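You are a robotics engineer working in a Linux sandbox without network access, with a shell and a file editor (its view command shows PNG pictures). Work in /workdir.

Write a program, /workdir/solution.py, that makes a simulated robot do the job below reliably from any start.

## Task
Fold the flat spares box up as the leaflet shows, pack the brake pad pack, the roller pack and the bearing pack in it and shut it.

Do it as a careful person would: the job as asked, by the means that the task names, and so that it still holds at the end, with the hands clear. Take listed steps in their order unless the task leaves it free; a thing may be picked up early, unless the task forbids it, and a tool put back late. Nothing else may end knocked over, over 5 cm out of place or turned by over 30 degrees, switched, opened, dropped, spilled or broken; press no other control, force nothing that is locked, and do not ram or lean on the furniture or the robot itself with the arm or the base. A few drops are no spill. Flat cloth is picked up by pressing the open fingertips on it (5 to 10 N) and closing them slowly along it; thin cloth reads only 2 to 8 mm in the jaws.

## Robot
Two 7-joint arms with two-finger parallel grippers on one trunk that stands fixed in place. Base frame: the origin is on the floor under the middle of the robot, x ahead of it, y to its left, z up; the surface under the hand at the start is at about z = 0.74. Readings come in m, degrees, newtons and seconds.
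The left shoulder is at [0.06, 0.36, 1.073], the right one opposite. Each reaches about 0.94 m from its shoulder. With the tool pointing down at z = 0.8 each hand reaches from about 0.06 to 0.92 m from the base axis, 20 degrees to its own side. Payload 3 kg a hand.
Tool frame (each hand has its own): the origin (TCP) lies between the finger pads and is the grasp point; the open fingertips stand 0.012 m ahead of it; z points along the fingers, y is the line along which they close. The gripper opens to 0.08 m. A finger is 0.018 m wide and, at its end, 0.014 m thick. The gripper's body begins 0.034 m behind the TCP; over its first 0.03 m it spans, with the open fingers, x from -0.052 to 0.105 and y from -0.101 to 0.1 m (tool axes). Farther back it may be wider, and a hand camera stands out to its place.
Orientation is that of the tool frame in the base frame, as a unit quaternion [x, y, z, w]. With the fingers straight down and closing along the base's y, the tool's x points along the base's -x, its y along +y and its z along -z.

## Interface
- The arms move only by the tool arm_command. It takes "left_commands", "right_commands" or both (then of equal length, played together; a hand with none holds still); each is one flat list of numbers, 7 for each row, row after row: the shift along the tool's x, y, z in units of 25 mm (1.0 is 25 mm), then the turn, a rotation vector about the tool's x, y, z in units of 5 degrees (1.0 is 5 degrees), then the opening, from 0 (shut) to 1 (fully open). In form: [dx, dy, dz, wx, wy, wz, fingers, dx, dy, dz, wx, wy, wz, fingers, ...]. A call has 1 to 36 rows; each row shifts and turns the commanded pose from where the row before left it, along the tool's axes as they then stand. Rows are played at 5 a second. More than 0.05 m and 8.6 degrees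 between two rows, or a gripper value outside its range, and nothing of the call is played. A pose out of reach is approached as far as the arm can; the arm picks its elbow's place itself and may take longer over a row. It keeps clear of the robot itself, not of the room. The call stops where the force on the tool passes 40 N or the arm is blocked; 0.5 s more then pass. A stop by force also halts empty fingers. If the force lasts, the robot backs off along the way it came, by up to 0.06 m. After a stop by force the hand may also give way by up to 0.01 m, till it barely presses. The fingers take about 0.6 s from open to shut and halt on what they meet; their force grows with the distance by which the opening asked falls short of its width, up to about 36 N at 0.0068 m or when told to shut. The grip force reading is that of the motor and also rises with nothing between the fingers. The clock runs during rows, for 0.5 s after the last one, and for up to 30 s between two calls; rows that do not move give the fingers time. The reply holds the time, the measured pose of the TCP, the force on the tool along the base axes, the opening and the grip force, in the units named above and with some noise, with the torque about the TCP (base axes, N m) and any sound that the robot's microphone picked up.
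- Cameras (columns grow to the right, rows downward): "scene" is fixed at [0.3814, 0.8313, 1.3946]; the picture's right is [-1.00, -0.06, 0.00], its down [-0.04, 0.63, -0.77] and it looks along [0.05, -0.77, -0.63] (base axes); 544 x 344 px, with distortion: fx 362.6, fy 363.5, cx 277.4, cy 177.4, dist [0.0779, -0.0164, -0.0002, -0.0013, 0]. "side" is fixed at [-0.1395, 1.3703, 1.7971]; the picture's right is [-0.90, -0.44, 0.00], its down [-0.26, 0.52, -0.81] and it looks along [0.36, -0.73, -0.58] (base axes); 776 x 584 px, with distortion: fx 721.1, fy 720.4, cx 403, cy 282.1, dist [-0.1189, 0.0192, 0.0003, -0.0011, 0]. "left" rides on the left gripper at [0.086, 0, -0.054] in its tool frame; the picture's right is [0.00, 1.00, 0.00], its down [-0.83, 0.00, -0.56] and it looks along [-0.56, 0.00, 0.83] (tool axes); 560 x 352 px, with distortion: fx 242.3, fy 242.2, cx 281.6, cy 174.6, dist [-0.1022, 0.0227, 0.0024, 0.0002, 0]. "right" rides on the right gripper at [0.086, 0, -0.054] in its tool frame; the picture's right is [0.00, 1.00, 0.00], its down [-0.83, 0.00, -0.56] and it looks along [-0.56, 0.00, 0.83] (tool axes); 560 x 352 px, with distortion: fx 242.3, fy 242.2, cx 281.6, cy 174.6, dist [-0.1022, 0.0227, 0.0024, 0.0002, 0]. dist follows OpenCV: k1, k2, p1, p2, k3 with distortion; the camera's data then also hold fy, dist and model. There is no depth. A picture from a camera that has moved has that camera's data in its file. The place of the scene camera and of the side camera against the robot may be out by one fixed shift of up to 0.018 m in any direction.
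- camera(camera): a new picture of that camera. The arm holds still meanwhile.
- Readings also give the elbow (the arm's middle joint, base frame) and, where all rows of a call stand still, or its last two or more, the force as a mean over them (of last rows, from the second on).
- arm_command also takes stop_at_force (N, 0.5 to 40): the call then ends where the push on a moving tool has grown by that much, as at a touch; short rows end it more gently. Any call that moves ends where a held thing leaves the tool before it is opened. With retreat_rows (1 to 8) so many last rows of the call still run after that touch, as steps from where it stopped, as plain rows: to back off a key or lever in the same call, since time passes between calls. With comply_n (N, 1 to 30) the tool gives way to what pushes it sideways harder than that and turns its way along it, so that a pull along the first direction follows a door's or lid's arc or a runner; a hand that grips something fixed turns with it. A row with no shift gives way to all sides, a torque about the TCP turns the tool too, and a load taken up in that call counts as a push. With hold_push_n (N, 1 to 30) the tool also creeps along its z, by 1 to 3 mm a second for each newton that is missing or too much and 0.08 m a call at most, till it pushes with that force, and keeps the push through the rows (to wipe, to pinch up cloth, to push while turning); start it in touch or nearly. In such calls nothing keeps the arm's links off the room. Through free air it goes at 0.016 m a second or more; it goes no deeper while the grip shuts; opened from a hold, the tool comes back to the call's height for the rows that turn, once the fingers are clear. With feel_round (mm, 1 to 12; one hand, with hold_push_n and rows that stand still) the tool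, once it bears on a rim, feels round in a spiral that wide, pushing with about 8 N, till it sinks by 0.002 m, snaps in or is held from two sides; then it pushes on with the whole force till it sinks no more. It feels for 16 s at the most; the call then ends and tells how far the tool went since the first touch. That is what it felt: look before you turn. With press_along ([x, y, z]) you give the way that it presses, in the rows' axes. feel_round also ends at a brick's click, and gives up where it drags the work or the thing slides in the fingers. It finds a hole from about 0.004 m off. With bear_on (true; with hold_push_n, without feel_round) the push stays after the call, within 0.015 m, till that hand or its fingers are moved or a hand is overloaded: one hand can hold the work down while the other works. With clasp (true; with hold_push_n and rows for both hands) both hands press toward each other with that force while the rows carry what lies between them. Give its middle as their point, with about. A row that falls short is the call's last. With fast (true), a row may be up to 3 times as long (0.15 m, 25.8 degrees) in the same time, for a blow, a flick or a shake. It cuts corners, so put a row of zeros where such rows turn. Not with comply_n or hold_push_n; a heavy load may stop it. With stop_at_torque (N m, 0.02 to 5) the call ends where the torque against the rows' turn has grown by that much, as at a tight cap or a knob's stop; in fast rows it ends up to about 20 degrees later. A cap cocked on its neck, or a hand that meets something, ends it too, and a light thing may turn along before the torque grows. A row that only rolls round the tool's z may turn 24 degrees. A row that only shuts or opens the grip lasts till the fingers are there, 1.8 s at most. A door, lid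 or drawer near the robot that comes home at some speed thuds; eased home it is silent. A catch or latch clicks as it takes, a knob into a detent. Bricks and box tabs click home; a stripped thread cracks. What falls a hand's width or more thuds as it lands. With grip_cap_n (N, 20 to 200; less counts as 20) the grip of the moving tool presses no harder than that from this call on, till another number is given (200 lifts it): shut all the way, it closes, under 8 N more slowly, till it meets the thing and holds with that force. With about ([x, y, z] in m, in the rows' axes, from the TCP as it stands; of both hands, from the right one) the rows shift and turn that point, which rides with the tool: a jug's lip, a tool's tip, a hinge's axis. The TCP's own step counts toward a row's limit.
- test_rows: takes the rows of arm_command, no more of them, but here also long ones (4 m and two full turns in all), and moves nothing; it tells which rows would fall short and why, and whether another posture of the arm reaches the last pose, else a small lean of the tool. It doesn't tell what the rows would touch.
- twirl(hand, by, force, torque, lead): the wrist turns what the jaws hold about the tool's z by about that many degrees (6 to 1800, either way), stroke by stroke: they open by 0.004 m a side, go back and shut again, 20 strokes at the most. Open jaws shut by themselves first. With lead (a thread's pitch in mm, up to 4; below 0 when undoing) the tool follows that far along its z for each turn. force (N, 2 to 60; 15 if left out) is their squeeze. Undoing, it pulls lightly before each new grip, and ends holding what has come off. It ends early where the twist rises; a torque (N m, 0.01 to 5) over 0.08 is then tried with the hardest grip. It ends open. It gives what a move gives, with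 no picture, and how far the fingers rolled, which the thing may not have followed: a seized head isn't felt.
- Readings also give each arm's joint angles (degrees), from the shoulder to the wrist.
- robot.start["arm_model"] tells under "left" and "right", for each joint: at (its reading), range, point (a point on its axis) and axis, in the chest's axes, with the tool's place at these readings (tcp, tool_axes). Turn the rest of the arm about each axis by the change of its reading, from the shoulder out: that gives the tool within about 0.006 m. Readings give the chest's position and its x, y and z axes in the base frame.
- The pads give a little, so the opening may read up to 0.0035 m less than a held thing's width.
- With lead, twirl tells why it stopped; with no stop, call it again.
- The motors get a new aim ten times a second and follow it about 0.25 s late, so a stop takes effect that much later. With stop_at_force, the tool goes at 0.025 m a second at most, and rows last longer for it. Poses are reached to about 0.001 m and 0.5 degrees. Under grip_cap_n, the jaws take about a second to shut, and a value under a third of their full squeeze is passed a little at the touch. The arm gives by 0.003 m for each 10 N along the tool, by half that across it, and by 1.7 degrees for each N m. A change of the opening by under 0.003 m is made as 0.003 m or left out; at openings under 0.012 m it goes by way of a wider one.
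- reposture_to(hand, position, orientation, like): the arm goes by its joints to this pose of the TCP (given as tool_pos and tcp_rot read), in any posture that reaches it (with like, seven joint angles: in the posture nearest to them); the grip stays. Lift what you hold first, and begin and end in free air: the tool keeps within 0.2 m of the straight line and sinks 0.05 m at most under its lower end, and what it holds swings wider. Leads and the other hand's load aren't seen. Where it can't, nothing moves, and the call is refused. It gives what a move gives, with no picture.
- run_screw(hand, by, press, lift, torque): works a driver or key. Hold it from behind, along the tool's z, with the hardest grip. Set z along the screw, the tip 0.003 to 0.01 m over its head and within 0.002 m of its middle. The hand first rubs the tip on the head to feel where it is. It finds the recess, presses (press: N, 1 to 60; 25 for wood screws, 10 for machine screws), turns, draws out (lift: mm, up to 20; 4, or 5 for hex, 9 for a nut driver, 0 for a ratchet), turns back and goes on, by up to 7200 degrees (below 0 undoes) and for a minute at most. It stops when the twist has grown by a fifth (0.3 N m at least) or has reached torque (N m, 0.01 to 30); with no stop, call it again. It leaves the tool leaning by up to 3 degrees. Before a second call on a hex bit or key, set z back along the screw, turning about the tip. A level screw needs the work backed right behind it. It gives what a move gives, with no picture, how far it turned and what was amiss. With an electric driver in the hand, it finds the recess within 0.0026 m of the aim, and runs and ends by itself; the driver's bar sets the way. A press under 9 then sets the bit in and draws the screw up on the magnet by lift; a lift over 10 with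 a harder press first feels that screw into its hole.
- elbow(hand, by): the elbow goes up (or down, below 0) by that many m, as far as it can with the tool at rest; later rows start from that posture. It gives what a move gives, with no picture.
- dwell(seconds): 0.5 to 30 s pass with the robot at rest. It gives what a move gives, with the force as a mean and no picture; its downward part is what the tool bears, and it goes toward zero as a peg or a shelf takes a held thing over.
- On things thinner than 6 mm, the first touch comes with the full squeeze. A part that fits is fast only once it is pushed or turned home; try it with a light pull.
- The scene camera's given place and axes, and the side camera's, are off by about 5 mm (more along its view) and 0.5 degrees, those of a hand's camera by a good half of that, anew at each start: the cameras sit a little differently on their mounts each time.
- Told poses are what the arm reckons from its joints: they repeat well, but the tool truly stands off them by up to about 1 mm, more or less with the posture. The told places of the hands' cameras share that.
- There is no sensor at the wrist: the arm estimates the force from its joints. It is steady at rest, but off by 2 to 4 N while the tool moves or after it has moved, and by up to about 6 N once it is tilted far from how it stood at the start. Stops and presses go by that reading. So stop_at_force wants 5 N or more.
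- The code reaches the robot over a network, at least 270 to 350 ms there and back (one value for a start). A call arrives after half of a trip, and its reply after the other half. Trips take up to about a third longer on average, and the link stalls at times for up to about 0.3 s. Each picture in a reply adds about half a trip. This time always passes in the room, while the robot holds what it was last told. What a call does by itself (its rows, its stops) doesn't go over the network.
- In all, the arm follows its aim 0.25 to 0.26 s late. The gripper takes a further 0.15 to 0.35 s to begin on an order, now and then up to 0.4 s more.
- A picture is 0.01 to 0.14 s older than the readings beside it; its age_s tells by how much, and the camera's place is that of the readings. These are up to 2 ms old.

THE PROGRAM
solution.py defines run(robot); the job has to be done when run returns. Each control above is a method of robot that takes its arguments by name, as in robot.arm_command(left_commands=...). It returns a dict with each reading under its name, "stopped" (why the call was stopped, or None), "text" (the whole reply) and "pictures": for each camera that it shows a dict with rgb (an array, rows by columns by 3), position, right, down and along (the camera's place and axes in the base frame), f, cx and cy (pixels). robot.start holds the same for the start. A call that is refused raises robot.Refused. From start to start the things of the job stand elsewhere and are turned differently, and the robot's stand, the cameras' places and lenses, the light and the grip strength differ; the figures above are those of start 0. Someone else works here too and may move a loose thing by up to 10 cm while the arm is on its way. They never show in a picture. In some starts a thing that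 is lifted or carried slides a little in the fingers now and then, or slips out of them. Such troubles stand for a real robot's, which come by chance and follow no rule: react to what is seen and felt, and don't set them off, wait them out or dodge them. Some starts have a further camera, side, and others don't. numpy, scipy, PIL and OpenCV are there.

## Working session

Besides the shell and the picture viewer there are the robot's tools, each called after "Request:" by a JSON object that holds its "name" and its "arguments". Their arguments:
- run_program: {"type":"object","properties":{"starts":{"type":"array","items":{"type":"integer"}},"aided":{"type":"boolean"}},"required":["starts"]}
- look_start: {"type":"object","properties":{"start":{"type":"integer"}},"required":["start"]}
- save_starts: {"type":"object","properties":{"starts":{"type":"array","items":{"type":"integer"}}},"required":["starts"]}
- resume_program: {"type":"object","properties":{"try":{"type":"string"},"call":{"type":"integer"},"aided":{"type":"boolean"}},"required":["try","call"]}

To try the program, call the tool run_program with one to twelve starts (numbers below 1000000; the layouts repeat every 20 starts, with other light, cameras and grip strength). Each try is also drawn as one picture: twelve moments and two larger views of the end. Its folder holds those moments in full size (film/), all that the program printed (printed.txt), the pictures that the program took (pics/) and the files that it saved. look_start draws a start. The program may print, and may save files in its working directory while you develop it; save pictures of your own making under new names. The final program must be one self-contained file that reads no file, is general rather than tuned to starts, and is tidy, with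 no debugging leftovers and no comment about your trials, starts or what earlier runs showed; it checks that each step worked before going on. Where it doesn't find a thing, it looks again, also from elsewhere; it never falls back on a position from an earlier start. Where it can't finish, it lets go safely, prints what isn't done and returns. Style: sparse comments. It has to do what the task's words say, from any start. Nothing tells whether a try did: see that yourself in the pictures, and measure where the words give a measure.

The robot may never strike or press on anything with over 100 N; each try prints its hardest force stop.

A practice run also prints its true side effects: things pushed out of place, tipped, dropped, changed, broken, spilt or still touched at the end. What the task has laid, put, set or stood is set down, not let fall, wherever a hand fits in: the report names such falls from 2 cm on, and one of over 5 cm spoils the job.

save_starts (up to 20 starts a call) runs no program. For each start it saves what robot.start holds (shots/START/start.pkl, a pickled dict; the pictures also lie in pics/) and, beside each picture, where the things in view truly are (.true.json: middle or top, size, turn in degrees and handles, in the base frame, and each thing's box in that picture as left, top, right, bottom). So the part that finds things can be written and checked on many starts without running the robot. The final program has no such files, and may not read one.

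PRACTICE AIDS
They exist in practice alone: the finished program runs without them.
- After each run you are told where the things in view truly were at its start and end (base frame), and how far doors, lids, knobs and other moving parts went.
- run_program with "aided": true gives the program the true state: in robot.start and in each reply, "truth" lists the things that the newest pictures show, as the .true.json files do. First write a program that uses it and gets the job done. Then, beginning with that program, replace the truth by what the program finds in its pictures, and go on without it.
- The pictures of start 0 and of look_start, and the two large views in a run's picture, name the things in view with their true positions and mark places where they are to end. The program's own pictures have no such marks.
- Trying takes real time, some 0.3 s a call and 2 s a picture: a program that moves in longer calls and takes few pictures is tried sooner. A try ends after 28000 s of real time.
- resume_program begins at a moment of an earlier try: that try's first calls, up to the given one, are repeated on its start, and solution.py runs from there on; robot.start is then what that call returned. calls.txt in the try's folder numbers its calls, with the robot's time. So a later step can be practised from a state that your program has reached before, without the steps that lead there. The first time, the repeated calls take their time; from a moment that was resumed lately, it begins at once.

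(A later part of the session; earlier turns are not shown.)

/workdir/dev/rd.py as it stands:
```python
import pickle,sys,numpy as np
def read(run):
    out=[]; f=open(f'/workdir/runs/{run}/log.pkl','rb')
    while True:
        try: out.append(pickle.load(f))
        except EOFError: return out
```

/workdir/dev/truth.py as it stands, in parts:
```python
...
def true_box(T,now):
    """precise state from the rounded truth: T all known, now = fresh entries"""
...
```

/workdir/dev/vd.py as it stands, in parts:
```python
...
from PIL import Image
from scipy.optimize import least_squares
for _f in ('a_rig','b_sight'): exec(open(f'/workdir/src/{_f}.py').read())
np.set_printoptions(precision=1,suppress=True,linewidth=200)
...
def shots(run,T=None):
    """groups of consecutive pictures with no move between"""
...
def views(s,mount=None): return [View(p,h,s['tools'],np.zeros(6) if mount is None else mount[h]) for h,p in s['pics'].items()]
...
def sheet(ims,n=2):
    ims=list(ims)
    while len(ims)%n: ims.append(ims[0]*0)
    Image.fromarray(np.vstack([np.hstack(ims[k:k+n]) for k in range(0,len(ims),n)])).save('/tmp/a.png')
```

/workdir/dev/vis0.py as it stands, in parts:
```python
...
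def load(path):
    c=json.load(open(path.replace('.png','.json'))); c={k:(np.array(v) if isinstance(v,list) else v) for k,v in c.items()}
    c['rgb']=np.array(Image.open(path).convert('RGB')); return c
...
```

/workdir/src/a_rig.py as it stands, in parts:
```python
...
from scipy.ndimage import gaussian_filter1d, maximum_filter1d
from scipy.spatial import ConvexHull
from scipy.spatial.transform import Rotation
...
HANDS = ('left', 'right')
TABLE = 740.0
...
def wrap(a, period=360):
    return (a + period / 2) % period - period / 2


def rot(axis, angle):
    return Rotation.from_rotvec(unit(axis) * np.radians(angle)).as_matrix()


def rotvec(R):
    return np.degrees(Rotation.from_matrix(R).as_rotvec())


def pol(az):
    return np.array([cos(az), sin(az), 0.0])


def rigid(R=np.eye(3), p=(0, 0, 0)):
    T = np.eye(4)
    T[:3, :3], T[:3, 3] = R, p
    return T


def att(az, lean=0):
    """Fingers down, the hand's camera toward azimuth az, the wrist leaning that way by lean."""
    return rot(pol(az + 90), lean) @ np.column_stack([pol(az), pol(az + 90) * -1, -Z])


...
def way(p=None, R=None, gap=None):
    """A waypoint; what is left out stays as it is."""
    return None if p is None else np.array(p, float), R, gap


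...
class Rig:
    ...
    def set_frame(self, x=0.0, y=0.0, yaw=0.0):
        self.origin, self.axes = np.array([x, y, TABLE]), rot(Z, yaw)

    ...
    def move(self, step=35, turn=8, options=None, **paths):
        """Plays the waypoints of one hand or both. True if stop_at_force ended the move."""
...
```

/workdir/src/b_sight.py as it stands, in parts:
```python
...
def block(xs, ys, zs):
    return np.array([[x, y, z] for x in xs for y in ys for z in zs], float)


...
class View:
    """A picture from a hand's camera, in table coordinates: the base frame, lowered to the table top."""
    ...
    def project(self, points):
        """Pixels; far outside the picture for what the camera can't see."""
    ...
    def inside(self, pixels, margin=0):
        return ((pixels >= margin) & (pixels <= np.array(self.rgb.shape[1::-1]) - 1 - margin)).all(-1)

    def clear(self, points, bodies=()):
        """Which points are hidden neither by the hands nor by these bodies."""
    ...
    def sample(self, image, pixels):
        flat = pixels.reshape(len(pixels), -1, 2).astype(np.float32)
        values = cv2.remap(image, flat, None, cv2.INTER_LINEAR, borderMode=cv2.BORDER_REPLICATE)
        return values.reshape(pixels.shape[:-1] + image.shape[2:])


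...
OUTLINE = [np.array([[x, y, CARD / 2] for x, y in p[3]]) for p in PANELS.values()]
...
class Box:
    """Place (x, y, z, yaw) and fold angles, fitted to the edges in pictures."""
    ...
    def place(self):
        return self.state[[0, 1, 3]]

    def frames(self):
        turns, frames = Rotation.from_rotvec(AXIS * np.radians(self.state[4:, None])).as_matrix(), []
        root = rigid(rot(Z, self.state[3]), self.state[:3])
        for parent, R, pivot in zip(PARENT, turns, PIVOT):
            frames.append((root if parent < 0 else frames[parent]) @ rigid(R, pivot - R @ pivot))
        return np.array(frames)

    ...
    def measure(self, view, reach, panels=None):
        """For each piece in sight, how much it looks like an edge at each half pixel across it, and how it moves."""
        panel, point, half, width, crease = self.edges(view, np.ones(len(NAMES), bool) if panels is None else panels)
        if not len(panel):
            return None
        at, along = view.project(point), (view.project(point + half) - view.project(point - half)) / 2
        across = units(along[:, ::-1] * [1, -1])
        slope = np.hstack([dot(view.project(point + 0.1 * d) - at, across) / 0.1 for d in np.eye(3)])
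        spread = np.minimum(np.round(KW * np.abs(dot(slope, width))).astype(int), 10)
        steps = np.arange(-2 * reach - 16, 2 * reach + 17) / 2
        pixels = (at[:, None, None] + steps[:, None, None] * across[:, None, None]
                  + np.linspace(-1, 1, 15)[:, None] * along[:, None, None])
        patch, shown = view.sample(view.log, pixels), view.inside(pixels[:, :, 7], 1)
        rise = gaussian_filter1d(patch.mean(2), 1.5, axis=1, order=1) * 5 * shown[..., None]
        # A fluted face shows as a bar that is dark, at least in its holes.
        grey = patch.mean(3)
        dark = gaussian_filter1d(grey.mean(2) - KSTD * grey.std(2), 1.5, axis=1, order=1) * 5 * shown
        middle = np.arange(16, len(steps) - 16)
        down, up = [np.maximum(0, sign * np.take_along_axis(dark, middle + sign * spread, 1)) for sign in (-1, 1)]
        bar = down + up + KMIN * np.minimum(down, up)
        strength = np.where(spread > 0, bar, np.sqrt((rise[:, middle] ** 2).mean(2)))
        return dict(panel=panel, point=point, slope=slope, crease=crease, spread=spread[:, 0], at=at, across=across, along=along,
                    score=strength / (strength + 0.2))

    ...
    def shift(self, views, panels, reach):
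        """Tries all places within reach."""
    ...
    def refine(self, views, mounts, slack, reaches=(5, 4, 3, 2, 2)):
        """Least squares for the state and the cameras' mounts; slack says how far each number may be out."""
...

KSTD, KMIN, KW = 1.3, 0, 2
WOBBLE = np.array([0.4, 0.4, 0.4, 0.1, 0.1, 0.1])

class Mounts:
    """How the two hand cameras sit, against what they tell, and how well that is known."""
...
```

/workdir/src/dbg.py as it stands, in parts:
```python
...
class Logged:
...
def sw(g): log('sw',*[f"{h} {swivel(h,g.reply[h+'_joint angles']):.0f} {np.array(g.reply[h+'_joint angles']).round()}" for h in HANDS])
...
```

```bash
cd /workdir && python3 - <<'E'
s=open('src/b_sight.py').read()
s=s.replace("KSTD, KMIN, KW = 1.3, 0, 2\n","").replace("KSTD *","2 *").replace("np.round(KW * ","np.round(1.8 * ").replace("bar = down + up + KMIN * np.minimum(down, up)","bar = (down + up + np.minimum(down, up)) / 2")
open('src/b_sight.py','w').write(s)
E
cat > /tmp/c1.py <<'E'
exec(open('/workdir/dev/vd.py').read())
import pickle,json
np.set_printoptions(precision=2)
def tools(o): return {h:(rigid(Rotation.from_quat(o[h+'_tcp_rot']).as_matrix(),1000*np.array(o[h+'_tool_pos'])-TABLE*Z),1000*o[h+'_finger_gap']) for h in HANDS}
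R={}
for s in range(20):
    o=pickle.load(open(f'shots/{s}/start.pkl','rb')); T={}
    for c in o['pictures']:
        j=json.load(open(f'shots/{s}/pics/000_{c}.true.json')); j=j if isinstance(j,list) else j.get('things',j)
        T.update({t['name']:t for t in j})
    for h in HANDS:
        v=View(o['pictures'][h],h,tools(o),np.zeros(6))
        def col(n,pts):
            P=np.array(pts); uv=v.project(P); k=v.inside(uv,3)&v.clear(P)
            if k.sum()<3: return
            c=np.median(v.sample(v.log,uv[k][None])[0],0); R.setdefault(n,[]).append([c[0]-c[2],c[0]-c[1],c[1]-c[2],c.mean()])
        def fr(t): return lambda p:np.array([*t['centre'][:2],0])*1000+rot(Z,t['yaw'])@p
        b=fr(T['flat spares box']); col('card',[b([x,y,3]) for x in range(-120,121,20) for y in range(-80,81,20)])
        col('table',[b([x,y,0]) for x in(-125,-115,-105,105,115,125) for y in (-160,-175,-190)]+[b([x,y,0]) for x in(100,110,120,130) for y in (320,330,340)])
        for n in('brake pad pack','roller pack','bearing pack'):
            if n in T:
                f=fr(T[n]); L,W,H=np.array(T[n]['size'])*1000
                col(n,[f([x*(L/2-3),y*(W/2-3),H]) for x in np.linspace(-1,1,7) for y in(-1,1)])
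        if 'leaflet' in T:
            f=fr(T['leaflet']); col('leaflet',[f([x,-96+0.5*z,z]) for x in range(-190,191,20) for z in(15,30,45)])
for n,a in R.items(): a=np.array(a); print(n,len(a),'min',a.min(0),'med',np.median(a,0),'max',a.max(0))
E
python3 /tmp/c1.py
```

```text
card 35 min [0.45 0.14 0.27 4.46] med [0.54 0.19 0.33 4.72] max [0.63 0.26 0.4  4.97]
table 38 min [-0.23 -0.16 -0.1   4.16] med [-0.15 -0.12 -0.03  4.52] max [0.11 0.01 0.1  4.89]
brake pad pack 15 min [ 0.06  0.13 -0.09  3.82] med [0.74 0.69 0.09 4.32] max [1.31 1.06 0.25 5.29]
roller pack 21 min [-0.06 -0.05 -0.01  4.02] med [0.88 0.16 0.69 4.66] max [1.71 0.22 1.53 5.19]
leaflet 34 min [ 0.08 -0.01  0.05  4.48] med [0.17 0.04 0.12 5.13] max [0.69 0.32 0.39 5.42]
bearing pack 22 min [-0.82 -0.44 -0.39  4.23] med [-0.48 -0.19 -0.28  4.48] max [-0.09 -0.03 -0.04  4.68]
```

```bash
cd /workdir && cat > /tmp/r2.py <<'E'
def run(robot):
    g=Rig(Logged(robot)); g.set_frame()
    g.move(left=[way([480,250,290],att(180,-30),80)],right=[way([480,-220,290],att(180,-30),80)])
    for h in HANDS: g.robot.camera(camera=h)
    b=g.robot.T['flat spares box']; g.set_frame(b['centre'][0]*1000,b['centre'][1]*1000,b['yaw'])
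    g.move(left=[way([20,150,220],att(90))],right=[way([0,-150,220],att(-90))])
    for h in HANDS: g.robot.camera(camera=h)
    sw(g)
E
cat src/a_rig.py src/c_steps.py src/dbg.py /tmp/r2.py > solution.py
```

```text
(no output)
```

Request:
{"name": "run_program", "arguments": {"starts": [0,5,7,8,11,16], "aided": true}}

```text
start 0: the program ran to its end; ended at 9 s after 6 calls; force stops 0; side effects: none; picture: runs/067_start0/film.png
truly, at the start (base frame, m): flat spares box middle [0.424, 0.101, 0.741], turned 28.0 degrees; brake pad pack middle [0.5, -0.187, 0.75], turned 162.0 degrees; flat spares box inside top [0.424, 0.102, 0.743], turned 28.0 degrees; roller pack middle [0.398, -0.166, 0.75], turned -122.0 degrees; bearing pack middle [0.308, -0.127, 0.749], turned -135.0 degrees; flat spares box right side middle [0.528, 0.157, 0.741], turned to 0.0 degrees (shut 90.0, open 0.0); flat spares box right front ear middle [0.582, 0.057, 0.741], turned to -0.0 degrees (shut 90.0, open 0.0); flat spares box front wall middle [0.478, 0.001, 0.741], turned to -0.0 degrees (shut 90.0, open 0.0); leaflet middle [0.738, 0.221, 0.873], turned -100.0 degrees; flat spares box right back ear middle [0.475, 0.256, 0.741], turned to 0.0 degrees (shut 90.0, open 0.0); flat spares box wall top middle [0.492, -0.025, 0.741], turned to -0.0 degrees (shut 90.0, open 0.0); flat spares box back wall middle [0.371, 0.2, 0.741], turned to -0.0 degrees (shut 90.0, open 0.0); flat spares box inner wall middle [0.506, -0.051, 0.741], turned to -0.0 degrees (shut 90.0, open 0.0); flat spares box left side middle [0.32, 0.045, 0.741], turned to 0.0 degrees (shut 90.0, open 0.0); flat spares box left front ear middle [0.374, -0.054, 0.741], turned to -0.0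 degrees (shut 90.0, open 0.0); flat spares box left back ear middle [0.267, 0.144, 0.741], turned to 0.0 degrees (shut 90.0, open 0.0)
truly, at the end (base frame, m): flat spares box middle [0.424, 0.101, 0.741], turned 28.0 degrees; brake pad pack middle [0.5, -0.187, 0.75], turned 162.0 degrees; flat spares box inside top [0.424, 0.102, 0.743], turned 28.0 degrees; roller pack middle [0.398, -0.166, 0.75], turned -122.0 degrees; bearing pack middle [0.308, -0.127, 0.749], turned -135.0 degrees; flat spares box wall top middle [0.492, -0.025, 0.741], turned to -0.0 degrees (shut 90.0, open 0.0); flat spares box inner wall middle [0.506, -0.051, 0.741], turned to -0.0 degrees (shut 90.0, open 0.0); flat spares box back wall middle [0.371, 0.2, 0.741], turned to -0.0 degrees (shut 90.0, open 0.0); flat spares box front wall middle [0.478, 0.001, 0.741], turned to -0.0 degrees (shut 90.0, open 0.0); flat spares box lid middle [0.32, 0.295, 0.741], turned to 0.0 degrees (shut 90.0, open 0.0); flat spares box right back ear middle [0.475, 0.256, 0.741], turned to 0.0 degrees (shut 90.0, open 0.0); flat spares box right lid wing middle [0.413, 0.349, 0.741], turned to 0.0 degrees (shut 90.0, open 0.0); flat spares box right front ear middle [0.582, 0.057, 0.741], turned to -0.0 degrees (shut 90.0, open 0.0); flat spares box left front ear middle [0.374, -0.054, 0.741], turned to -0.0 degrees (shut 90.0, open 0.0); flat spares box left back ear middle [0.267, 0.144, 0.741], turned to 0.0 degrees (shut 90.0, open 0.0); flat spares box left lid wing middle [0.223, 0.247, 0.741], turned to 0.0 degrees (shut 90.0, open 0.0)
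truly, parts that move: flat spares box right side turns from 90 (shut) to 0 (open) degrees: 0 at the start, 0 to 0 on the way, 0 at the end; flat spares box right front ear turns from 90 (shut) to 0 (open) degrees: -0 at the start, -0 to -0 on the way, -0 at the end; flat spares box front wall turns from 90 (shut) to 0 (open) degrees: -0 at the start, -0 to -0 on the way, -0 at the end; flat spares box right back ear turns from 90 (shut) to 0 (open) degrees: 0 at the start, 0 to 0 on the way, 0 at the end; flat spares box wall top turns from 90 (shut) to 0 (open) degrees: -0 at the start, -0 to -0 on the way, -0 at the end; flat spares box back wall turns from 90 (shut) to 0 (open) degrees: -0 at the start, -0 to -0 on the way, -0 at the end; flat spares box inner wall turns from 90 (shut) to 0 (open) degrees: -0 at the start, -0 to -0 on the way, -0 at the end; flat spares box left side turns from 90 (shut) to 0 (open) degrees: 0 at the start, 0 to 0 on the way, 0 at the end
sw left 2 [ 24. -30.  -4. 164.  -2.  46. -40.] right 2 [ 18.   7.  20. 126.  -3.  48. -79.]

start 5: the program ran to its end; ended at 7 s after 6 calls; force stops 0; side effects: none; picture: runs/067_start5/film.png
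truly, at the start (base frame, m): flat spares box middle [0.439, 0.104, 0.741], turned -6.0 degrees; brake pad pack middle [0.663, -0.103, 0.75], turned 98.0 degrees; flat spares box inside top [0.439, 0.106, 0.743], turned -6.0 degrees; roller pack middle [0.383, -0.188, 0.75], turned -46.0 degrees; bearing pack middle [0.543, -0.196, 0.749], turned 156.0 degrees; leaflet middle [0.721, 0.184, 0.873], turned -87.0 degrees; flat spares box right back ear middle [0.568, 0.204, 0.741], turned to 0.0 degrees (shut 90.0, open 0.0); flat spares box right lid wing middle [0.569, 0.317, 0.741], turned to 0.0 degrees (shut 90.0, open 0.0); flat spares box right side middle [0.557, 0.092, 0.741], turned to 0.0 degrees (shut 90.0, open 0.0); flat spares box back wall middle [0.451, 0.217, 0.741], turned to -0.0 degrees (shut 90.0, open 0.0); flat spares box lid middle [0.461, 0.324, 0.741], turned to 0.0 degrees (shut 90.0, open 0.0); flat spares box inner wall middle [0.422, -0.068, 0.741], turned to -0.0 degrees (shut 90.0, open 0.0); flat spares box wall top middle [0.425, -0.038, 0.741], turned to -0.0 degrees (shut 90.0, open 0.0); flat spares box right front ear middle [0.545, -0.02, 0.741], turned to -0.0 degrees (shut 90.0, open 0.0); flat spares box lid flap middle [0.472, 0.427, 0.741], turned to 0.0 degrees (shut 90.0, open 0.0); flat spares box front wall middle [0.428, -0.009, 0.741], turned to -0.0 degrees (shut 90.0, open 0.0)
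truly, at the end (base frame, m): flat spares box middle [0.439, 0.104, 0.741], turned -6.0 degrees; brake pad pack middle [0.663, -0.103, 0.75], turned 98.0 degrees; flat spares box inside top [0.439, 0.106, 0.743], turned -6.0 degrees; roller pack middle [0.383, -0.188, 0.75], turned -46.0 degrees; bearing pack middle [0.543, -0.196, 0.749], turned 156.0 degrees; flat spares box wall top middle [0.425, -0.038, 0.741], turned to -0.0 degrees (shut 90.0, open 0.0); flat spares box inner wall middle [0.422, -0.068, 0.741], turned to -0.0 degrees (shut 90.0, open 0.0); flat spares box front wall middle [0.428, -0.009, 0.741], turned to -0.0 degrees (shut 90.0, open 0.0); flat spares box back wall middle [0.451, 0.217, 0.741], turned to -0.0 degrees (shut 90.0, open 0.0); flat spares box lid middle [0.461, 0.324, 0.741], turned to 0.0 degrees (shut 90.0, open 0.0); flat spares box right back ear middle [0.568, 0.204, 0.741], turned to 0.0 degrees (shut 90.0, open 0.0); flat spares box right lid wing middle [0.569, 0.317, 0.741], turned to 0.0 degrees (shut 90.0, open 0.0); flat spares box left front ear middle [0.311, 0.004, 0.741], turned to -0.0 degrees (shut 90.0, open 0.0); flat spares box right front ear middle [0.545, -0.02, 0.741], turned to -0.0 degrees (shut 90.0, open 0.0); flat spares box left back ear middle [0.333, 0.228, 0.741], turned to 0.0 degrees (shut 90.0, open 0.0); flat spares box left lid wing middle [0.355, 0.338, 0.741], turned to 0.0 degrees (shut 90.0, open 0.0)
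truly, parts that move: flat spares box right back ear turns from 90 (shut) to 0 (open) degrees: 0 at the start, 0 to 0 on the way, 0 at the end; flat spares box right lid wing turns from 90 (shut) to 0 (open) degrees: 0 at the start, 0 to 0 on the way, 0 at the end; flat spares box right side turns from 90 (shut) to 0 (open) degrees: 0 at the start, 0 to 0 on the way, 0 at the end; flat spares box back wall turns from 90 (shut) to 0 (open) degrees: -0 at the start, -0 to -0 on the way, -0 at the end; flat spares box lid turns from 90 (shut) to 0 (open) degrees: 0 at the start, 0 to 0 on the way, 0 at the end; flat spares box inner wall turns from 90 (shut) to 0 (open) degrees: -0 at the start, -0 to -0 on the way, -0 at the end; flat spares box wall top turns from 90 (shut) to 0 (open) degrees: -0 at the start, -0 to -0 on the way, -0 at the end; flat spares box right front ear turns from 90 (shut) to 0 (open) degrees: -0 at the start, -0 to -0 on the way, -0 at the end
sw left -0 [ 13. -12.   1. 148.   0.  44. -82.] right -1 [ 21.  -4.  20. 138.   2.  45. -44.]

start 7: the program ran to its end; ended at 8 s after 6 calls; force stops 0; side effects: none; picture: runs/067_start7/film.png
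truly, at the start (base frame, m): flat spares box middle [0.466, 0.185, 0.741], turned -32.0 degrees; brake pad pack middle [0.453, -0.246, 0.75], turned 30.0 degrees; flat spares box inside top [0.467, 0.186, 0.743], turned -32.0 degrees; roller pack middle [0.372, -0.147, 0.75], turned -93.0 degrees; bearing pack middle [0.587, -0.13, 0.749], turned 125.0 degrees; flat spares box right side middle [0.566, 0.122, 0.741], turned to 0.0 degrees (shut 90.0, open 0.0); flat spares box back wall middle [0.527, 0.281, 0.741], turned to -0.0 degrees (shut 90.0, open 0.0); flat spares box right back ear middle [0.626, 0.217, 0.741], turned to 0.0 degrees (shut 90.0, open 0.0); flat spares box front wall middle [0.406, 0.089, 0.741], turned to -0.0 degrees (shut 90.0, open 0.0); flat spares box left side middle [0.366, 0.248, 0.741], turned to 0.0 degrees (shut 90.0, open 0.0); flat spares box right front ear middle [0.506, 0.027, 0.741], turned to -0.0 degrees (shut 90.0, open 0.0); flat spares box wall top middle [0.39, 0.064, 0.741], turned to -0.0 degrees (shut 90.0, open 0.0); flat spares box left back ear middle [0.427, 0.343, 0.741], turned to 0.0 degrees (shut 90.0, open 0.0); flat spares box inner wall middle [0.374, 0.039, 0.741], turned to -0.0 degrees (shut 90.0, open 0.0); flat spares box lid middle [0.584, 0.372, 0.741], turned to 0.0 degrees (shut 90.0, open 0.0); flat spares box left front ear middle [0.307, 0.153, 0.741], turned to -0.0 degrees (shut 90.0, open 0.0)
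truly, at the end (base frame, m): flat spares box middle [0.466, 0.185, 0.741], turned -32.0 degrees; brake pad pack middle [0.453, -0.246, 0.75], turned 30.0 degrees; flat spares box inside top [0.467, 0.186, 0.743], turned -32.0 degrees; roller pack middle [0.372, -0.147, 0.75], turned -93.0 degrees; bearing pack middle [0.587, -0.13, 0.749], turned 125.0 degrees; flat spares box wall top middle [0.39, 0.064, 0.741], turned to -0.0 degrees (shut 90.0, open 0.0); flat spares box inner wall middle [0.374, 0.039, 0.741], turned to -0.0 degrees (shut 90.0, open 0.0); flat spares box front wall middle [0.406, 0.089, 0.741], turned to -0.0 degrees (shut 90.0, open 0.0); flat spares box back wall middle [0.527, 0.281, 0.741], turned to -0.0 degrees (shut 90.0, open 0.0); flat spares box lid middle [0.584, 0.372, 0.741], turned to 0.0 degrees (shut 90.0, open 0.0); flat spares box right back ear middle [0.626, 0.217, 0.741], turned to 0.0 degrees (shut 90.0, open 0.0); flat spares box right lid wing middle [0.677, 0.318, 0.741], turned to 0.0 degrees (shut 90.0, open 0.0); flat spares box left front ear middle [0.307, 0.153, 0.741], turned to -0.0 degrees (shut 90.0, open 0.0); flat spares box right front ear middle [0.506, 0.027, 0.741], turned to -0.0 degrees (shut 90.0, open 0.0); flat spares box left back ear middle [0.427, 0.343, 0.741], turned to 0.0 degrees (shut 90.0, open 0.0); flat spares box left lid wing middle [0.495, 0.432, 0.741], turned to 0.0 degrees (shut 90.0, open 0.0)
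truly, parts that move: flat spares box right side turns from 90 (shut) to 0 (open) degrees: 0 at the start, 0 to 0 on the way, 0 at the end; flat spares box back wall turns from 90 (shut) to 0 (open) degrees: -0 at the start, -0 to -0 on the way, -0 at the end; flat spares box right back ear turns from 90 (shut) to 0 (open) degrees: 0 at the start, 0 to 0 on the way, 0 at the end; flat spares box front wall turns from 90 (shut) to 0 (open) degrees: -0 at the start, -0 to -0 on the way, -0 at the end; flat spares box left side turns from 90 (shut) to 0 (open) degrees: 0 at the start, 0 to 0 on the way, 0 at the end; flat spares box right front ear turns from 90 (shut) to 0 (open) degrees: -0 at the start, -0 to -0 on the way, -0 at the end; flat spares box wall top turns from 90 (shut) to 0 (open) degrees: -0 at the start, -0 to -0 on the way, -0 at the end; flat spares box left back ear turns from 90 (shut) to 0 (open) degrees: 0 at the start, 0 to 0 on the way, 0 at the end
sw left -0 [   8.    1.   -1.  134.   -0.   46. -115.] right 2 [ 28.   4.  25. 129.  -3.  47.  -4.]

start 8: the program ran to its end; ended at 8 s after 6 calls; force stops 0; side effects: none; picture: runs/067_start8/film.png
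truly, at the start (base frame, m): flat spares box middle [0.433, 0.325, 0.741], turned -14.0 degrees; brake pad pack middle [0.382, -0.042, 0.75], turned -139.0 degrees; flat spares box inside top [0.434, 0.327, 0.743], turned -14.0 degrees; roller pack middle [0.515, -0.186, 0.75], turned -29.0 degrees; bearing pack middle [0.544, 0.027, 0.749], turned 91.0 degrees; leaflet middle [0.713, 0.267, 0.873], turned -88.0 degrees; flat spares box right back ear middle [0.575, 0.406, 0.741], turned to 0.0 degrees (shut 90.0, open 0.0); flat spares box right side middle [0.548, 0.296, 0.741], turned to 0.0 degrees (shut 90.0, open 0.0); flat spares box back wall middle [0.46, 0.435, 0.741], turned to -0.0 degrees (shut 90.0, open 0.0); flat spares box right lid wing middle [0.592, 0.517, 0.741], turned to 0.0 degrees (shut 90.0, open 0.0); flat spares box lid middle [0.486, 0.54, 0.741], turned to 0.0 degrees (shut 90.0, open 0.0); flat spares box right front ear middle [0.521, 0.187, 0.741], turned to -0.0 degrees (shut 90.0, open 0.0); flat spares box inner wall middle [0.392, 0.157, 0.741], turned to -0.0 degrees (shut 90.0, open 0.0); flat spares box left back ear middle [0.346, 0.463, 0.741], turned to 0.0 degrees (shut 90.0, open 0.0); flat spares box wall top middle [0.399, 0.186, 0.741], turned to -0.0 degrees (shut 90.0, open 0.0); flat spares box front wall middle [0.406, 0.215, 0.741], turned to -0.0 degrees (shut 90.0, open 0.0)
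truly, at the end (base frame, m): flat spares box middle [0.433, 0.325, 0.741], turned -14.0 degrees; brake pad pack middle [0.382, -0.042, 0.75], turned -139.0 degrees; flat spares box inside top [0.434, 0.327, 0.743], turned -14.0 degrees; roller pack middle [0.515, -0.186, 0.75], turned -29.0 degrees; bearing pack middle [0.544, 0.027, 0.749], turned 91.0 degrees; flat spares box wall top middle [0.399, 0.186, 0.741], turned to -0.0 degrees (shut 90.0, open 0.0); flat spares box inner wall middle [0.392, 0.157, 0.741], turned to -0.0 degrees (shut 90.0, open 0.0); flat spares box front wall middle [0.406, 0.215, 0.741], turned to -0.0 degrees (shut 90.0, open 0.0); flat spares box back wall middle [0.46, 0.435, 0.741], turned to -0.0 degrees (shut 90.0, open 0.0); flat spares box lid middle [0.486, 0.54, 0.741], turned to 0.0 degrees (shut 90.0, open 0.0); flat spares box right back ear middle [0.575, 0.406, 0.741], turned to 0.0 degrees (shut 90.0, open 0.0); flat spares box right lid wing middle [0.592, 0.517, 0.741], turned to 0.0 degrees (shut 90.0, open 0.0); flat spares box left front ear middle [0.292, 0.244, 0.741], turned to -0.0 degrees (shut 90.0, open 0.0); flat spares box right front ear middle [0.521, 0.187, 0.741], turned to -0.0 degrees (shut 90.0, open 0.0); flat spares box left back ear middle [0.346, 0.463, 0.741], turned to 0.0 degrees (shut 90.0, open 0.0); flat spares box left lid wing middle [0.383, 0.569, 0.741], turned to 0.0 degrees (shut 90.0, open 0.0)
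truly, parts that move: flat spares box right back ear turns from 90 (shut) to 0 (open) degrees: 0 at the start, 0 to 0 on the way, 0 at the end; flat spares box right side turns from 90 (shut) to 0 (open) degrees: 0 at the start, 0 to 0 on the way, 0 at the end; flat spares box back wall turns from 90 (shut) to 0 (open) degrees: -0 at the start, -0 to -0 on the way, -0 at the end; flat spares box right lid wing turns from 90 (shut) to 0 (open) degrees: 0 at the start, 0 to 0 on the way, 0 at the end; flat spares box lid turns from 90 (shut) to 0 (open) degrees: 0 at the start, 0 to 0 on the way, 0 at the end; flat spares box right front ear turns from 90 (shut) to 0 (open) degrees: -0 at the start, -0 to -0 on the way, -0 at the end; flat spares box inner wall turns from 90 (shut) to 0 (open) degrees: -0 at the start, -0 to -0 on the way, -0 at the end; flat spares box left back ear turns from 90 (shut) to 0 (open) degrees: 0 at the start, 0 to 0 on the way, 0 at the end
sw left 2 [  -1.  -10.  -13.  146.   -3.   44. -116.] right 7 [ 40.  22.  20. 105.  -9.  54. -12.]

start 11: the program ran to its end; ended at 8 s after 6 calls; force stops 0; side effects: none; picture: runs/067_start11/film.png
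truly, at the start (base frame, m): flat spares box middle [0.538, 0.15, 0.741], turned -28.0 degrees; brake pad pack middle [0.437, -0.236, 0.75], turned -109.0 degrees; flat spares box inside top [0.539, 0.151, 0.743], turned -28.0 degrees; roller pack middle [0.652, -0.15, 0.75], turned -123.0 degrees; bearing pack middle [0.563, -0.179, 0.749], turned -94.0 degrees; flat spares box back wall middle [0.591, 0.25, 0.741], turned to -0.0 degrees (shut 90.0, open 0.0); flat spares box right back ear middle [0.695, 0.195, 0.741], turned to 0.0 degrees (shut 90.0, open 0.0); leaflet middle [0.89, 0.227, 0.873], turned -86.0 degrees; flat spares box lid middle [0.641, 0.346, 0.741], turned to 0.0 degrees (shut 90.0, open 0.0); flat spares box right lid wing middle [0.738, 0.299, 0.741], turned to 0.0 degrees (shut 90.0, open 0.0); flat spares box right side middle [0.643, 0.095, 0.741], turned to 0.0 degrees (shut 90.0, open 0.0); flat spares box left back ear middle [0.486, 0.304, 0.741], turned to 0.0 degrees (shut 90.0, open 0.0); flat spares box left lid wing middle [0.547, 0.399, 0.741], turned to 0.0 degrees (shut 90.0, open 0.0); flat spares box lid flap middle [0.689, 0.437, 0.741], turned to 0.0 degrees (shut 90.0, open 0.0); flat spares box left side middle [0.434, 0.205, 0.741], turned to 0.0 degrees (shut 90.0, open 0.0); flat spares box front wall middle [0.485, 0.05, 0.741], turned to -0.0 degrees (shut 90.0, open 0.0)
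truly, at the end (base frame, m): flat spares box middle [0.538, 0.15, 0.741], turned -28.0 degrees; brake pad pack middle [0.437, -0.236, 0.75], turned -109.0 degrees; flat spares box inside top [0.539, 0.151, 0.743], turned -28.0 degrees; roller pack middle [0.652, -0.15, 0.75], turned -123.0 degrees; bearing pack middle [0.563, -0.179, 0.749], turned -94.0 degrees; flat spares box wall top middle [0.472, 0.023, 0.741], turned to -0.0 degrees (shut 90.0, open 0.0); flat spares box inner wall middle [0.458, -0.003, 0.741], turned to -0.0 degrees (shut 90.0, open 0.0); flat spares box front wall middle [0.485, 0.05, 0.741], turned to -0.0 degrees (shut 90.0, open 0.0); flat spares box back wall middle [0.591, 0.25, 0.741], turned to -0.0 degrees (shut 90.0, open 0.0); flat spares box lid middle [0.641, 0.346, 0.741], turned to 0.0 degrees (shut 90.0, open 0.0); flat spares box right back ear middle [0.695, 0.195, 0.741], turned to 0.0 degrees (shut 90.0, open 0.0); flat spares box right lid wing middle [0.738, 0.299, 0.741], turned to 0.0 degrees (shut 90.0, open 0.0); flat spares box left front ear middle [0.381, 0.105, 0.741], turned to -0.0 degrees (shut 90.0, open 0.0); flat spares box right front ear middle [0.59, -0.005, 0.741], turned to -0.0 degrees (shut 90.0, open 0.0); flat spares box left back ear middle [0.486, 0.304, 0.741], turned to 0.0 degrees (shut 90.0, open 0.0); flat spares box left lid wing middle [0.547, 0.399, 0.741], turned to 0.0 degrees (shut 90.0, open 0.0)
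truly, parts that move: flat spares box back wall turns from 90 (shut) to 0 (open) degrees: -0 at the start, -0 to -0 on the way, -0 at the end; flat spares box right back ear turns from 90 (shut) to 0 (open) degrees: 0 at the start, 0 to 0 on the way, 0 at the end; flat spares box lid turns from 90 (shut) to 0 (open) degrees: 0 at the start, 0 to 0 on the way, 0 at the end; flat spares box right lid wing turns from 90 (shut) to 0 (open) degrees: 0 at the start, 0 to 0 on the way, 0 at the end; flat spares box right side turns from 90 (shut) to 0 (open) degrees: 0 at the start, 0 to 0 on the way, 0 at the end; flat spares box left back ear turns from 90 (shut) to 0 (open) degrees: 0 at the start, 0 to 0 on the way, 0 at the end; flat spares box left lid wing turns from 90 (shut) to 0 (open) degrees: 0 at the start, 0 to 0 on the way, 0 at the end; flat spares box lid flap turns from 90 (shut) to 0 (open) degrees: 0 at the start, 0 to 0 on the way, 0 at the end
sw left 2 [  -1.   11.   10.  120.   -2.   49. -108.] right 3 [ 22.   9.  21. 124.  -4.  49. -16.]

start 16: the program ran to its end; ended at 7 s after 6 calls; force stops 0; side effects: none; picture: runs/067_start16/film.png
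truly, at the start (base frame, m): flat spares box middle [0.562, 0.112, 0.741], turned -7.0 degrees; brake pad pack middle [0.419, -0.108, 0.75], turned -50.0 degrees; flat spares box inside top [0.562, 0.113, 0.743], turned -7.0 degrees; roller pack middle [0.365, -0.242, 0.75], turned -104.0 degrees; bearing pack middle [0.594, -0.128, 0.749], turned 16.0 degrees; flat spares box left side middle [0.444, 0.126, 0.741], turned to 0.0 degrees (shut 90.0, open 0.0); flat spares box front wall middle [0.547, -0.001, 0.741], turned to -0.0 degrees (shut 90.0, open 0.0); flat spares box back wall middle [0.576, 0.224, 0.741], turned to -0.0 degrees (shut 90.0, open 0.0); flat spares box right side middle [0.679, 0.097, 0.741], turned to 0.0 degrees (shut 90.0, open 0.0); flat spares box wall top middle [0.544, -0.03, 0.741], turned to -0.0 degrees (shut 90.0, open 0.0); flat spares box left front ear middle [0.43, 0.015, 0.741], turned to -0.0 degrees (shut 90.0, open 0.0); flat spares box left back ear middle [0.459, 0.238, 0.741], turned to 0.0 degrees (shut 90.0, open 0.0); flat spares box inner wall middle [0.54, -0.06, 0.741], turned to -0.0 degrees (shut 90.0, open 0.0); flat spares box right front ear middle [0.665, -0.015, 0.741], turned to -0.0 degrees (shut 90.0, open 0.0); flat spares box right back ear middle [0.693, 0.208, 0.741], turned to 0.0 degrees (shut 90.0, open 0.0); leaflet middle [0.827, 0.174, 0.873], turned -92.0 degrees
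truly, at the end (base frame, m): flat spares box middle [0.562, 0.112, 0.741], turned -7.0 degrees; brake pad pack middle [0.419, -0.108, 0.75], turned -50.0 degrees; flat spares box inside top [0.562, 0.113, 0.743], turned -7.0 degrees; roller pack middle [0.365, -0.242, 0.75], turned -104.0 degrees; bearing pack middle [0.594, -0.128, 0.749], turned 16.0 degrees; flat spares box wall top middle [0.544, -0.03, 0.741], turned to -0.0 degrees (shut 90.0, open 0.0); flat spares box inner wall middle [0.54, -0.06, 0.741], turned to -0.0 degrees (shut 90.0, open 0.0); flat spares box front wall middle [0.547, -0.001, 0.741], turned to -0.0 degrees (shut 90.0, open 0.0); flat spares box back wall middle [0.576, 0.224, 0.741], turned to -0.0 degrees (shut 90.0, open 0.0); flat spares box lid middle [0.589, 0.331, 0.741], turned to 0.0 degrees (shut 90.0, open 0.0); flat spares box right back ear middle [0.693, 0.208, 0.741], turned to 0.0 degrees (shut 90.0, open 0.0); flat spares box right lid wing middle [0.697, 0.321, 0.741], turned to 0.0 degrees (shut 90.0, open 0.0); flat spares box right front ear middle [0.665, -0.015, 0.741], turned to -0.0 degrees (shut 90.0, open 0.0); flat spares box left front ear middle [0.43, 0.015, 0.741], turned to -0.0 degrees (shut 90.0, open 0.0); flat spares box left back ear middle [0.459, 0.238, 0.741], turned to 0.0 degrees (shut 90.0, open 0.0); flat spares box left lid wing middle [0.483, 0.348, 0.741], turned to 0.0 degrees (shut 90.0, open 0.0)
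truly, parts that move: flat spares box left side turns from 90 (shut) to 0 (open) degrees: 0 at the start, 0 to 0 on the way, 0 at the end; flat spares box front wall turns from 90 (shut) to 0 (open) degrees: -0 at the start, -0 to -0 on the way, -0 at the end; flat spares box back wall turns from 90 (shut) to 0 (open) degrees: -0 at the start, -0 to -0 on the way, -0 at the end; flat spares box right side turns from 90 (shut) to 0 (open) degrees: 0 at the start, 0 to 0 on the way, 0 at the end; flat spares box wall top turns from 90 (shut) to 0 (open) degrees: -0 at the start, -0 to -0 on the way, -0 at the end; flat spares box left front ear turns from 90 (shut) to 0 (open) degrees: -0 at the start, -0 to -0 on the way, -0 at the end; flat spares box left back ear turns from 90 (shut) to 0 (open) degrees: 0 at the start, 0 to 0 on the way, 0 at the end; flat spares box inner wall turns from 90 (shut) to 0 (open) degrees: -0 at the start, -0 to -0 on the way, -0 at the end
sw left 0 [  9.   7.   2. 125.  -0.  48. -86.] right 4 [ 15.  13.  19. 118.  -5.  50. -46.]
```

```bash
cd /workdir && cat >> src/b_sight.py <<'E'


# ---------------------------------------------------------------- the packs

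# Size, and how far a pixel's log colour is from being the pack's.
PACKS = {
    'brake pad pack': ((80, 50, 21), lambda r, g, b: r - g - 0.52),
    'roller pack': ((68, 46, 20), lambda r, g, b: g - b - 0.68),
    'bearing pack': ((48, 48, 19), lambda r, g, b: np.minimum(b - r - 0.4, b - g - 0.19)),
}
AROUND = np.array([pol(a)[:2] for a in range(0, 360, 15)])


def blobs(view, name):
    """The outline pixels of each patch of the pack's colour."""
    mask = PACKS[name][1](*cv2.split(cv2.GaussianBlur(view.log, (0, 0), 0.7))) > 0
    mask = cv2.morphologyEx(mask.astype(np.uint8), cv2.MORPH_OPEN, np.ones((2, 2), np.uint8), anchor=(0, 0)) if 0 else mask.astype(np.uint8)
    solid_parts = cv2.dilate(cv2.erode(mask, np.ones((3, 3), np.uint8)), np.ones((13, 13), np.uint8))
    count, labels = cv2.connectedComponents(solid_parts | cv2.dilate(mask, np.ones((3, 3), np.uint8)))
    found = [np.argwhere((labels == k) & (mask > 0))[:, ::-1] for k in np.unique(labels[solid_parts > 0])]
    return [cv2.convexHull(pixels.astype(np.int32))[:, 0].astype(float) for pixels in found if len(pixels) > 40]


class Pack:
    """A pack as it lies: its size along its own axes, z up, and its pose."""

    def __init__(self, name, size, pose):
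        self.name, self.size, self.pose, self.misfit = name, np.array(size, float), pose, np.inf

    def corners(self, pose=None):
        pose = self.pose if pose is None else pose
        return block(*np.outer(self.size, [-0.5, 0.5])) @ pose[:3, :3].T + pose[:3, 3]

    def fit(self, sightings, slack, bodies=()):
        """Moves the pack till its outline matches the patches; slack is for shifts and turns along its own axes."""
        start = self.pose

        def moved(p):
            return start @ rigid(Rotation.from_rotvec(np.radians(p[3:6] * slack[3:])).as_matrix(), p[:3] * slack[:3])

        def misses(p):
            return np.concatenate([
                (((view.project(self.corners(moved(p))) @ AROUND.T).max(0) + p[6] / 2 - (hull @ AROUND.T).max(0))
                 * np.linalg.norm(start[:3, 3] - view.eye) / view.focal[0])[use]
                for (view, hull), use in zip(sightings, used)] + [p])

        p = np.zeros(7)
        for _ in range(2):
            corners, used = self.corners(moved(p)), []
            for view, _ in sightings:
                pixels = view.project(corners)
                shown = view.inside(pixels, 2) & view.clear(corners, bodies)
                used.append(shown[(pixels @ AROUND.T).argmax(0)])
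            p = least_squares(misses, p, loss='soft_l1').x
        left = misses(p)[:-7]
        self.pose, self.misfit = moved(p), np.abs(left).mean() if len(left) >= 8 else np.inf
        return self


def on_plane(view, pixels, z):
    matrix = np.array([[view.focal[0], 0, view.centre[0]], [0, view.focal[1], view.centre[1]], [0, 0, 1]])
    flat = cv2.undistortPoints(pixels[:, None], matrix, np.array(view.dist, float))[:, 0]
    rays = np.column_stack([flat, np.ones(len(flat))]) @ view.axes
    return view.eye + rays * ((z - view.eye[2]) / np.minimum(rays[:, 2], -1e-3))[:, None]


def find_pack(name, views, floor=lambda p: 0, bodies=()):
    """The pack lying on any of its faces, or None."""
    (a, b, c), patches, best = PACKS[name][0], [(view, hull) for view in views for hull in blobs(view, name)], None
    spots = [on_plane(view, hull, c / 2) for view, hull in patches]
    boxes = [cv2.minAreaRect(spot[:, :2].astype(np.float32)) for spot in spots]
    likely = [k for k, (at, extent, _) in enumerate(boxes)
              if 20 < max(extent) < 2 * a and 100 < at[0] < 900 and abs(at[1]) < 700]
    for k in likely:
        at, _, turn = boxes[k]
        same = [j for j in likely if np.linalg.norm(np.subtract(boxes[j][0], at)) < 35]
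        if k != max(same, key=lambda j: cv2.contourArea(patches[j][1].astype(np.float32))):
            continue
        for size, odds in (((a, b, c), 0), ((a, c, b), 0.6), ((b, c, a), 0.9)):
            for yaw in (turn, turn + 90):
                pack = Pack(name, size, rigid(rot(Z, yaw), [*at, floor(at) + size[2] / 2]))
                pack.fit([patches[j] for j in same], np.array([30, 30, 0, 0, 0, 40]), bodies)
                rank = pack.misfit + odds - 0.3 * len(same)
                if pack.misfit < 3.5 and (best is None or rank < best[0]):
                    best = rank, pack
    return best and best[1]


# ---------------------------------------------------------------- the table

CELL = 4
GRID = np.stack(np.meshgrid(np.arange(100, 1000, CELL), np.arange(-600, 800, CELL), [0], indexing='ij'), -1)[:, :, 0]


def from_above(view):
    """The picture laid on the table's plane: log red over green, log green over blue, and where it shows that."""
    pixels = view.project(GRID)
    shown = view.inside(pixels, 1) & (np.linalg.norm(GRID - view.eye, axis=2) < 2.5 * view.eye[2])
    shown[shown] = view.clear(GRID[shown])
    r, g, b = cv2.split(view.sample(cv2.GaussianBlur(view.log, (0, 0), 1), pixels))
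    return np.stack([r - g, g - b], -1), shown & (g > 3.6)


def footprint(outlines, margin=0, origin=GRID[0, 0], shape=GRID.shape[:2]):
    mask = np.zeros(shape, np.uint8)
    for outline in outlines:
        cv2.fillConvexPoly(mask, cv2.convexHull(np.round((outline - origin)[:, 1::-1] / CELL).astype(np.int32)), 1)
    return cv2.distanceTransform(1 - mask, cv2.DIST_L2, 5) * CELL <= margin


def outlines(box):
    return [outline @ T[:3, :3].T + T[:3, 3] for outline, T in zip(OUTLINE, box.frames())]


def find_blank(views):
    card = np.zeros(GRID.shape[:2], np.float32)
    for colour, shown in map(from_above, views):
        card += shown * np.where((np.abs(colour - [0.21, 0.35]) < [0.13, 0.17]).all(2), 1, -1)
    card, best = np.pad(np.clip(card, -1, 1), 95), (-np.inf,)
    for yaw in range(-60, 61, 2):
        shape, rim = [footprint(outlines(Box(0, 0, yaw)), m, -95 * CELL, (191, 191)) for m in (0, 16)]
        score = cv2.matchTemplate(card, (2.0 * shape - rim).astype(np.float32), cv2.TM_CCORR) / rim.sum()
        best = max(best, (score.max(), *GRID[np.unravel_index(score.argmax(), score.shape)][:2], yaw))
    return Box(*best[1:]) if best[0] > 0.6 else None


def find_room(views, box, packs):
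    """How far each place on the table is from its edge and from what else stands on it."""
    things = footprint(outlines(box), 8) | footprint([p.corners() for p in packs], 16)
    rim, maps = footprint(outlines(box), 50) & ~things, [from_above(view) for view in views]
    bare = things.copy()
    for hand in HANDS:
        own = [m for m, view in zip(maps, views) if view.hand == hand]
        table = np.median(np.vstack([colour[shown & rim] for colour, shown in own]), axis=0)
        for colour, shown in own:
            bare |= shown & (np.abs(colour - table) < 0.09).all(2) & (np.abs((colour - table).sum(2)) < 0.13)
    bare = cv2.morphologyEx(cv2.medianBlur(bare.astype(np.uint8), 3), cv2.MORPH_CLOSE, np.ones((5, 5), np.uint8))
    return cv2.distanceTransform(np.pad(bare, 1), cv2.DIST_L2, 5)[1:-1, 1:-1] * CELL
E
python3 - <<'E'
s=open('/workdir/src/a_rig.py').read()
s=s.replace("from scipy.spatial import ConvexHull","from scipy.optimize import least_squares\nfrom scipy.spatial import ConvexHull")
open('/workdir/src/a_rig.py','w').write(s)
s=open('/workdir/src/b_sight.py').read()
s=s.replace("""    mask = cv2.morphologyEx(mask.astype(np.uint8), cv2.MORPH_OPEN, np.ones((2, 2), np.uint8), anchor=(0, 0)) if 0 else mask.astype(np.uint8)\n""","    mask = mask.astype(np.uint8)\n")
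open('/workdir/src/b_sight.py','w').write(s)
E
cat > /tmp/s1.py <<'E'
exec(open('/workdir/dev/vd.py').read())
import time
ims=[]
for run in sys.argv[1:]:
    S=shots(run); t=time.time(); T=true_box(S[2]['T'],S[2]['now'])
    V=views(S[0])+views(S[1]); B=find_blank(V); d0=B.place()-T.place(); V+=views(S[2])
    B.shift(V,np.ones(15,bool),8); M=B.refine(V,Mounts(),np.r_[10,10,0.3,3,np.full(15,0.3)])
    print(run,d0,B.place()-T.place(),B.doubt[[0,1,3]],'%d/%d'%(B.matched.sum(),B.in_sight.sum()),M.error,'%.1fs'%(time.time()-t))
    P=[]
    for n in PACKS:
        p=find_pack(n,V); tr=S[2]['T'][n]
        if p is None: print('  MISSED',n); continue
        P.append(p); print('  ',n,p.size,p.pose[:2,3]-1000*np.array(tr['centre'][:2]),'%.1f'%wrap(rotvec(p.pose[:3,:3])[2]-tr['yaw'],90 if 'bear' in n else 180),'mis %.1f'%p.misfit,end='')
    R=find_room(V,B,P); print(' %.1fs'%(time.time()-t))
    im=np.zeros(R.shape+(3,),np.uint8)
    for v in V:
        px=v.project(GRID); sh=from_above(v)[1]; im[sh]=v.sample(v.rgb,px)[sh]
    im[(R>0)&(R<6)]=(255,0,255); ims.append(cv2.resize(im[::-1,::-1],None,fx=1.4,fy=1.4))
sheet(ims,3)
E
python3 /tmp/s1.py 067_start{0,5,7,8,11,16}
```

```text
067_start0 [-4.3 -0.8 -0.3] [-1.1 -0.1  0. ] [0.5 0.5 0.1] 608/621 [-1.3  3.4 -4.1 -0.1  0.1  0.2  0.2  0.  -0.4  0.2 -0.1  0.3] 0.9s
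   brake pad pack [80. 50. 21.] [-0.6 -0.9] 0.0 mis 0.8  MISSED roller pack
  MISSED bearing pack
 2.5s
067_start5 [ 0.7 -0.  -0.3] [0.5 0.9 0. ] [0.5 0.5 0.1] 623/640 [ 0.8 -0.5  3.1  0.2 -0.1  0.2 -2.   1.8 -0.4 -0.1 -0.2  0. ] 0.9s
   brake pad pack [80. 50. 21.] [1.7 0.5] -1.3 mis 1.3  MISSED roller pack
   bearing pack [48. 48. 19.] [1.  0.4] -0.9 mis 2.3 2.5s
067_start7 [-2.4 -1.   0.2] [ 0.2  1.  -0. ] [0.4 0.5 0.1] 635/646 [ 0.4  1.8  0.9 -0.1  0.3  0.   3.8  4.   1.6  0.1 -0.   0.1] 0.8s
   brake pad pack [80. 50. 21.] [0.7 0.2] 1.0 mis 1.0  MISSED roller pack
   bearing pack [48. 48. 19.] [-0.4  0. ] 0.1 mis 1.0 2.4s
067_start8 [-1.1 -1.  -0.1] [-0.3 -0.4 -0.1] [0.5 0.5 0.1] 571/580 [ 0.7  0.3  0.7  0.1 -0.1  0.   1.4  5.5 -1.8 -0.1  0.1 -0. ] 0.9s
  MISSED brake pad pack
   roller pack [68. 46. 20.] [-1.1 -0.9] 1.0 mis 0.9   bearing pack [48. 48. 19.] [-1.  -1.2] -0.4 mis 1.4 2.2s
067_start11 [-2.1  2.1 -0.3] [-0.2  1.6 -0. ] [0.5 0.5 0.1] 567/583 [ 0.1  0.8  2.8 -0.   0.2 -0.1  0.7  4.  -0.6  0.1 -0.2  0.2] 0.9s
   brake pad pack [80. 50. 21.] [-0.5  1.5] -1.3 mis 2.6   roller pack [68. 46. 20.] [-0.1  0.9] -0.3 mis 1.9   bearing pack [48. 48. 19.] [-0.1  1.2] -0.2 mis 1.4 2.5s
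067_start16 [-1.6 -3.6 -0.8] [0.2 0.7 0.1] [0.5 0.5 0.1] 633/685 [ 0.2  0.  -4.9  0.1  0.1 -0.1  2.1  3.2 -0.9  0.1  0.3  0.2] 0.9s
   brake pad pack [80. 50. 21.] [ 0.5 -0.3] 1.4 mis 2.3  MISSED roller pack
   bearing pack [48. 48. 19.] [0.2 0.4] -2.6 mis 2.1 2.3s
```

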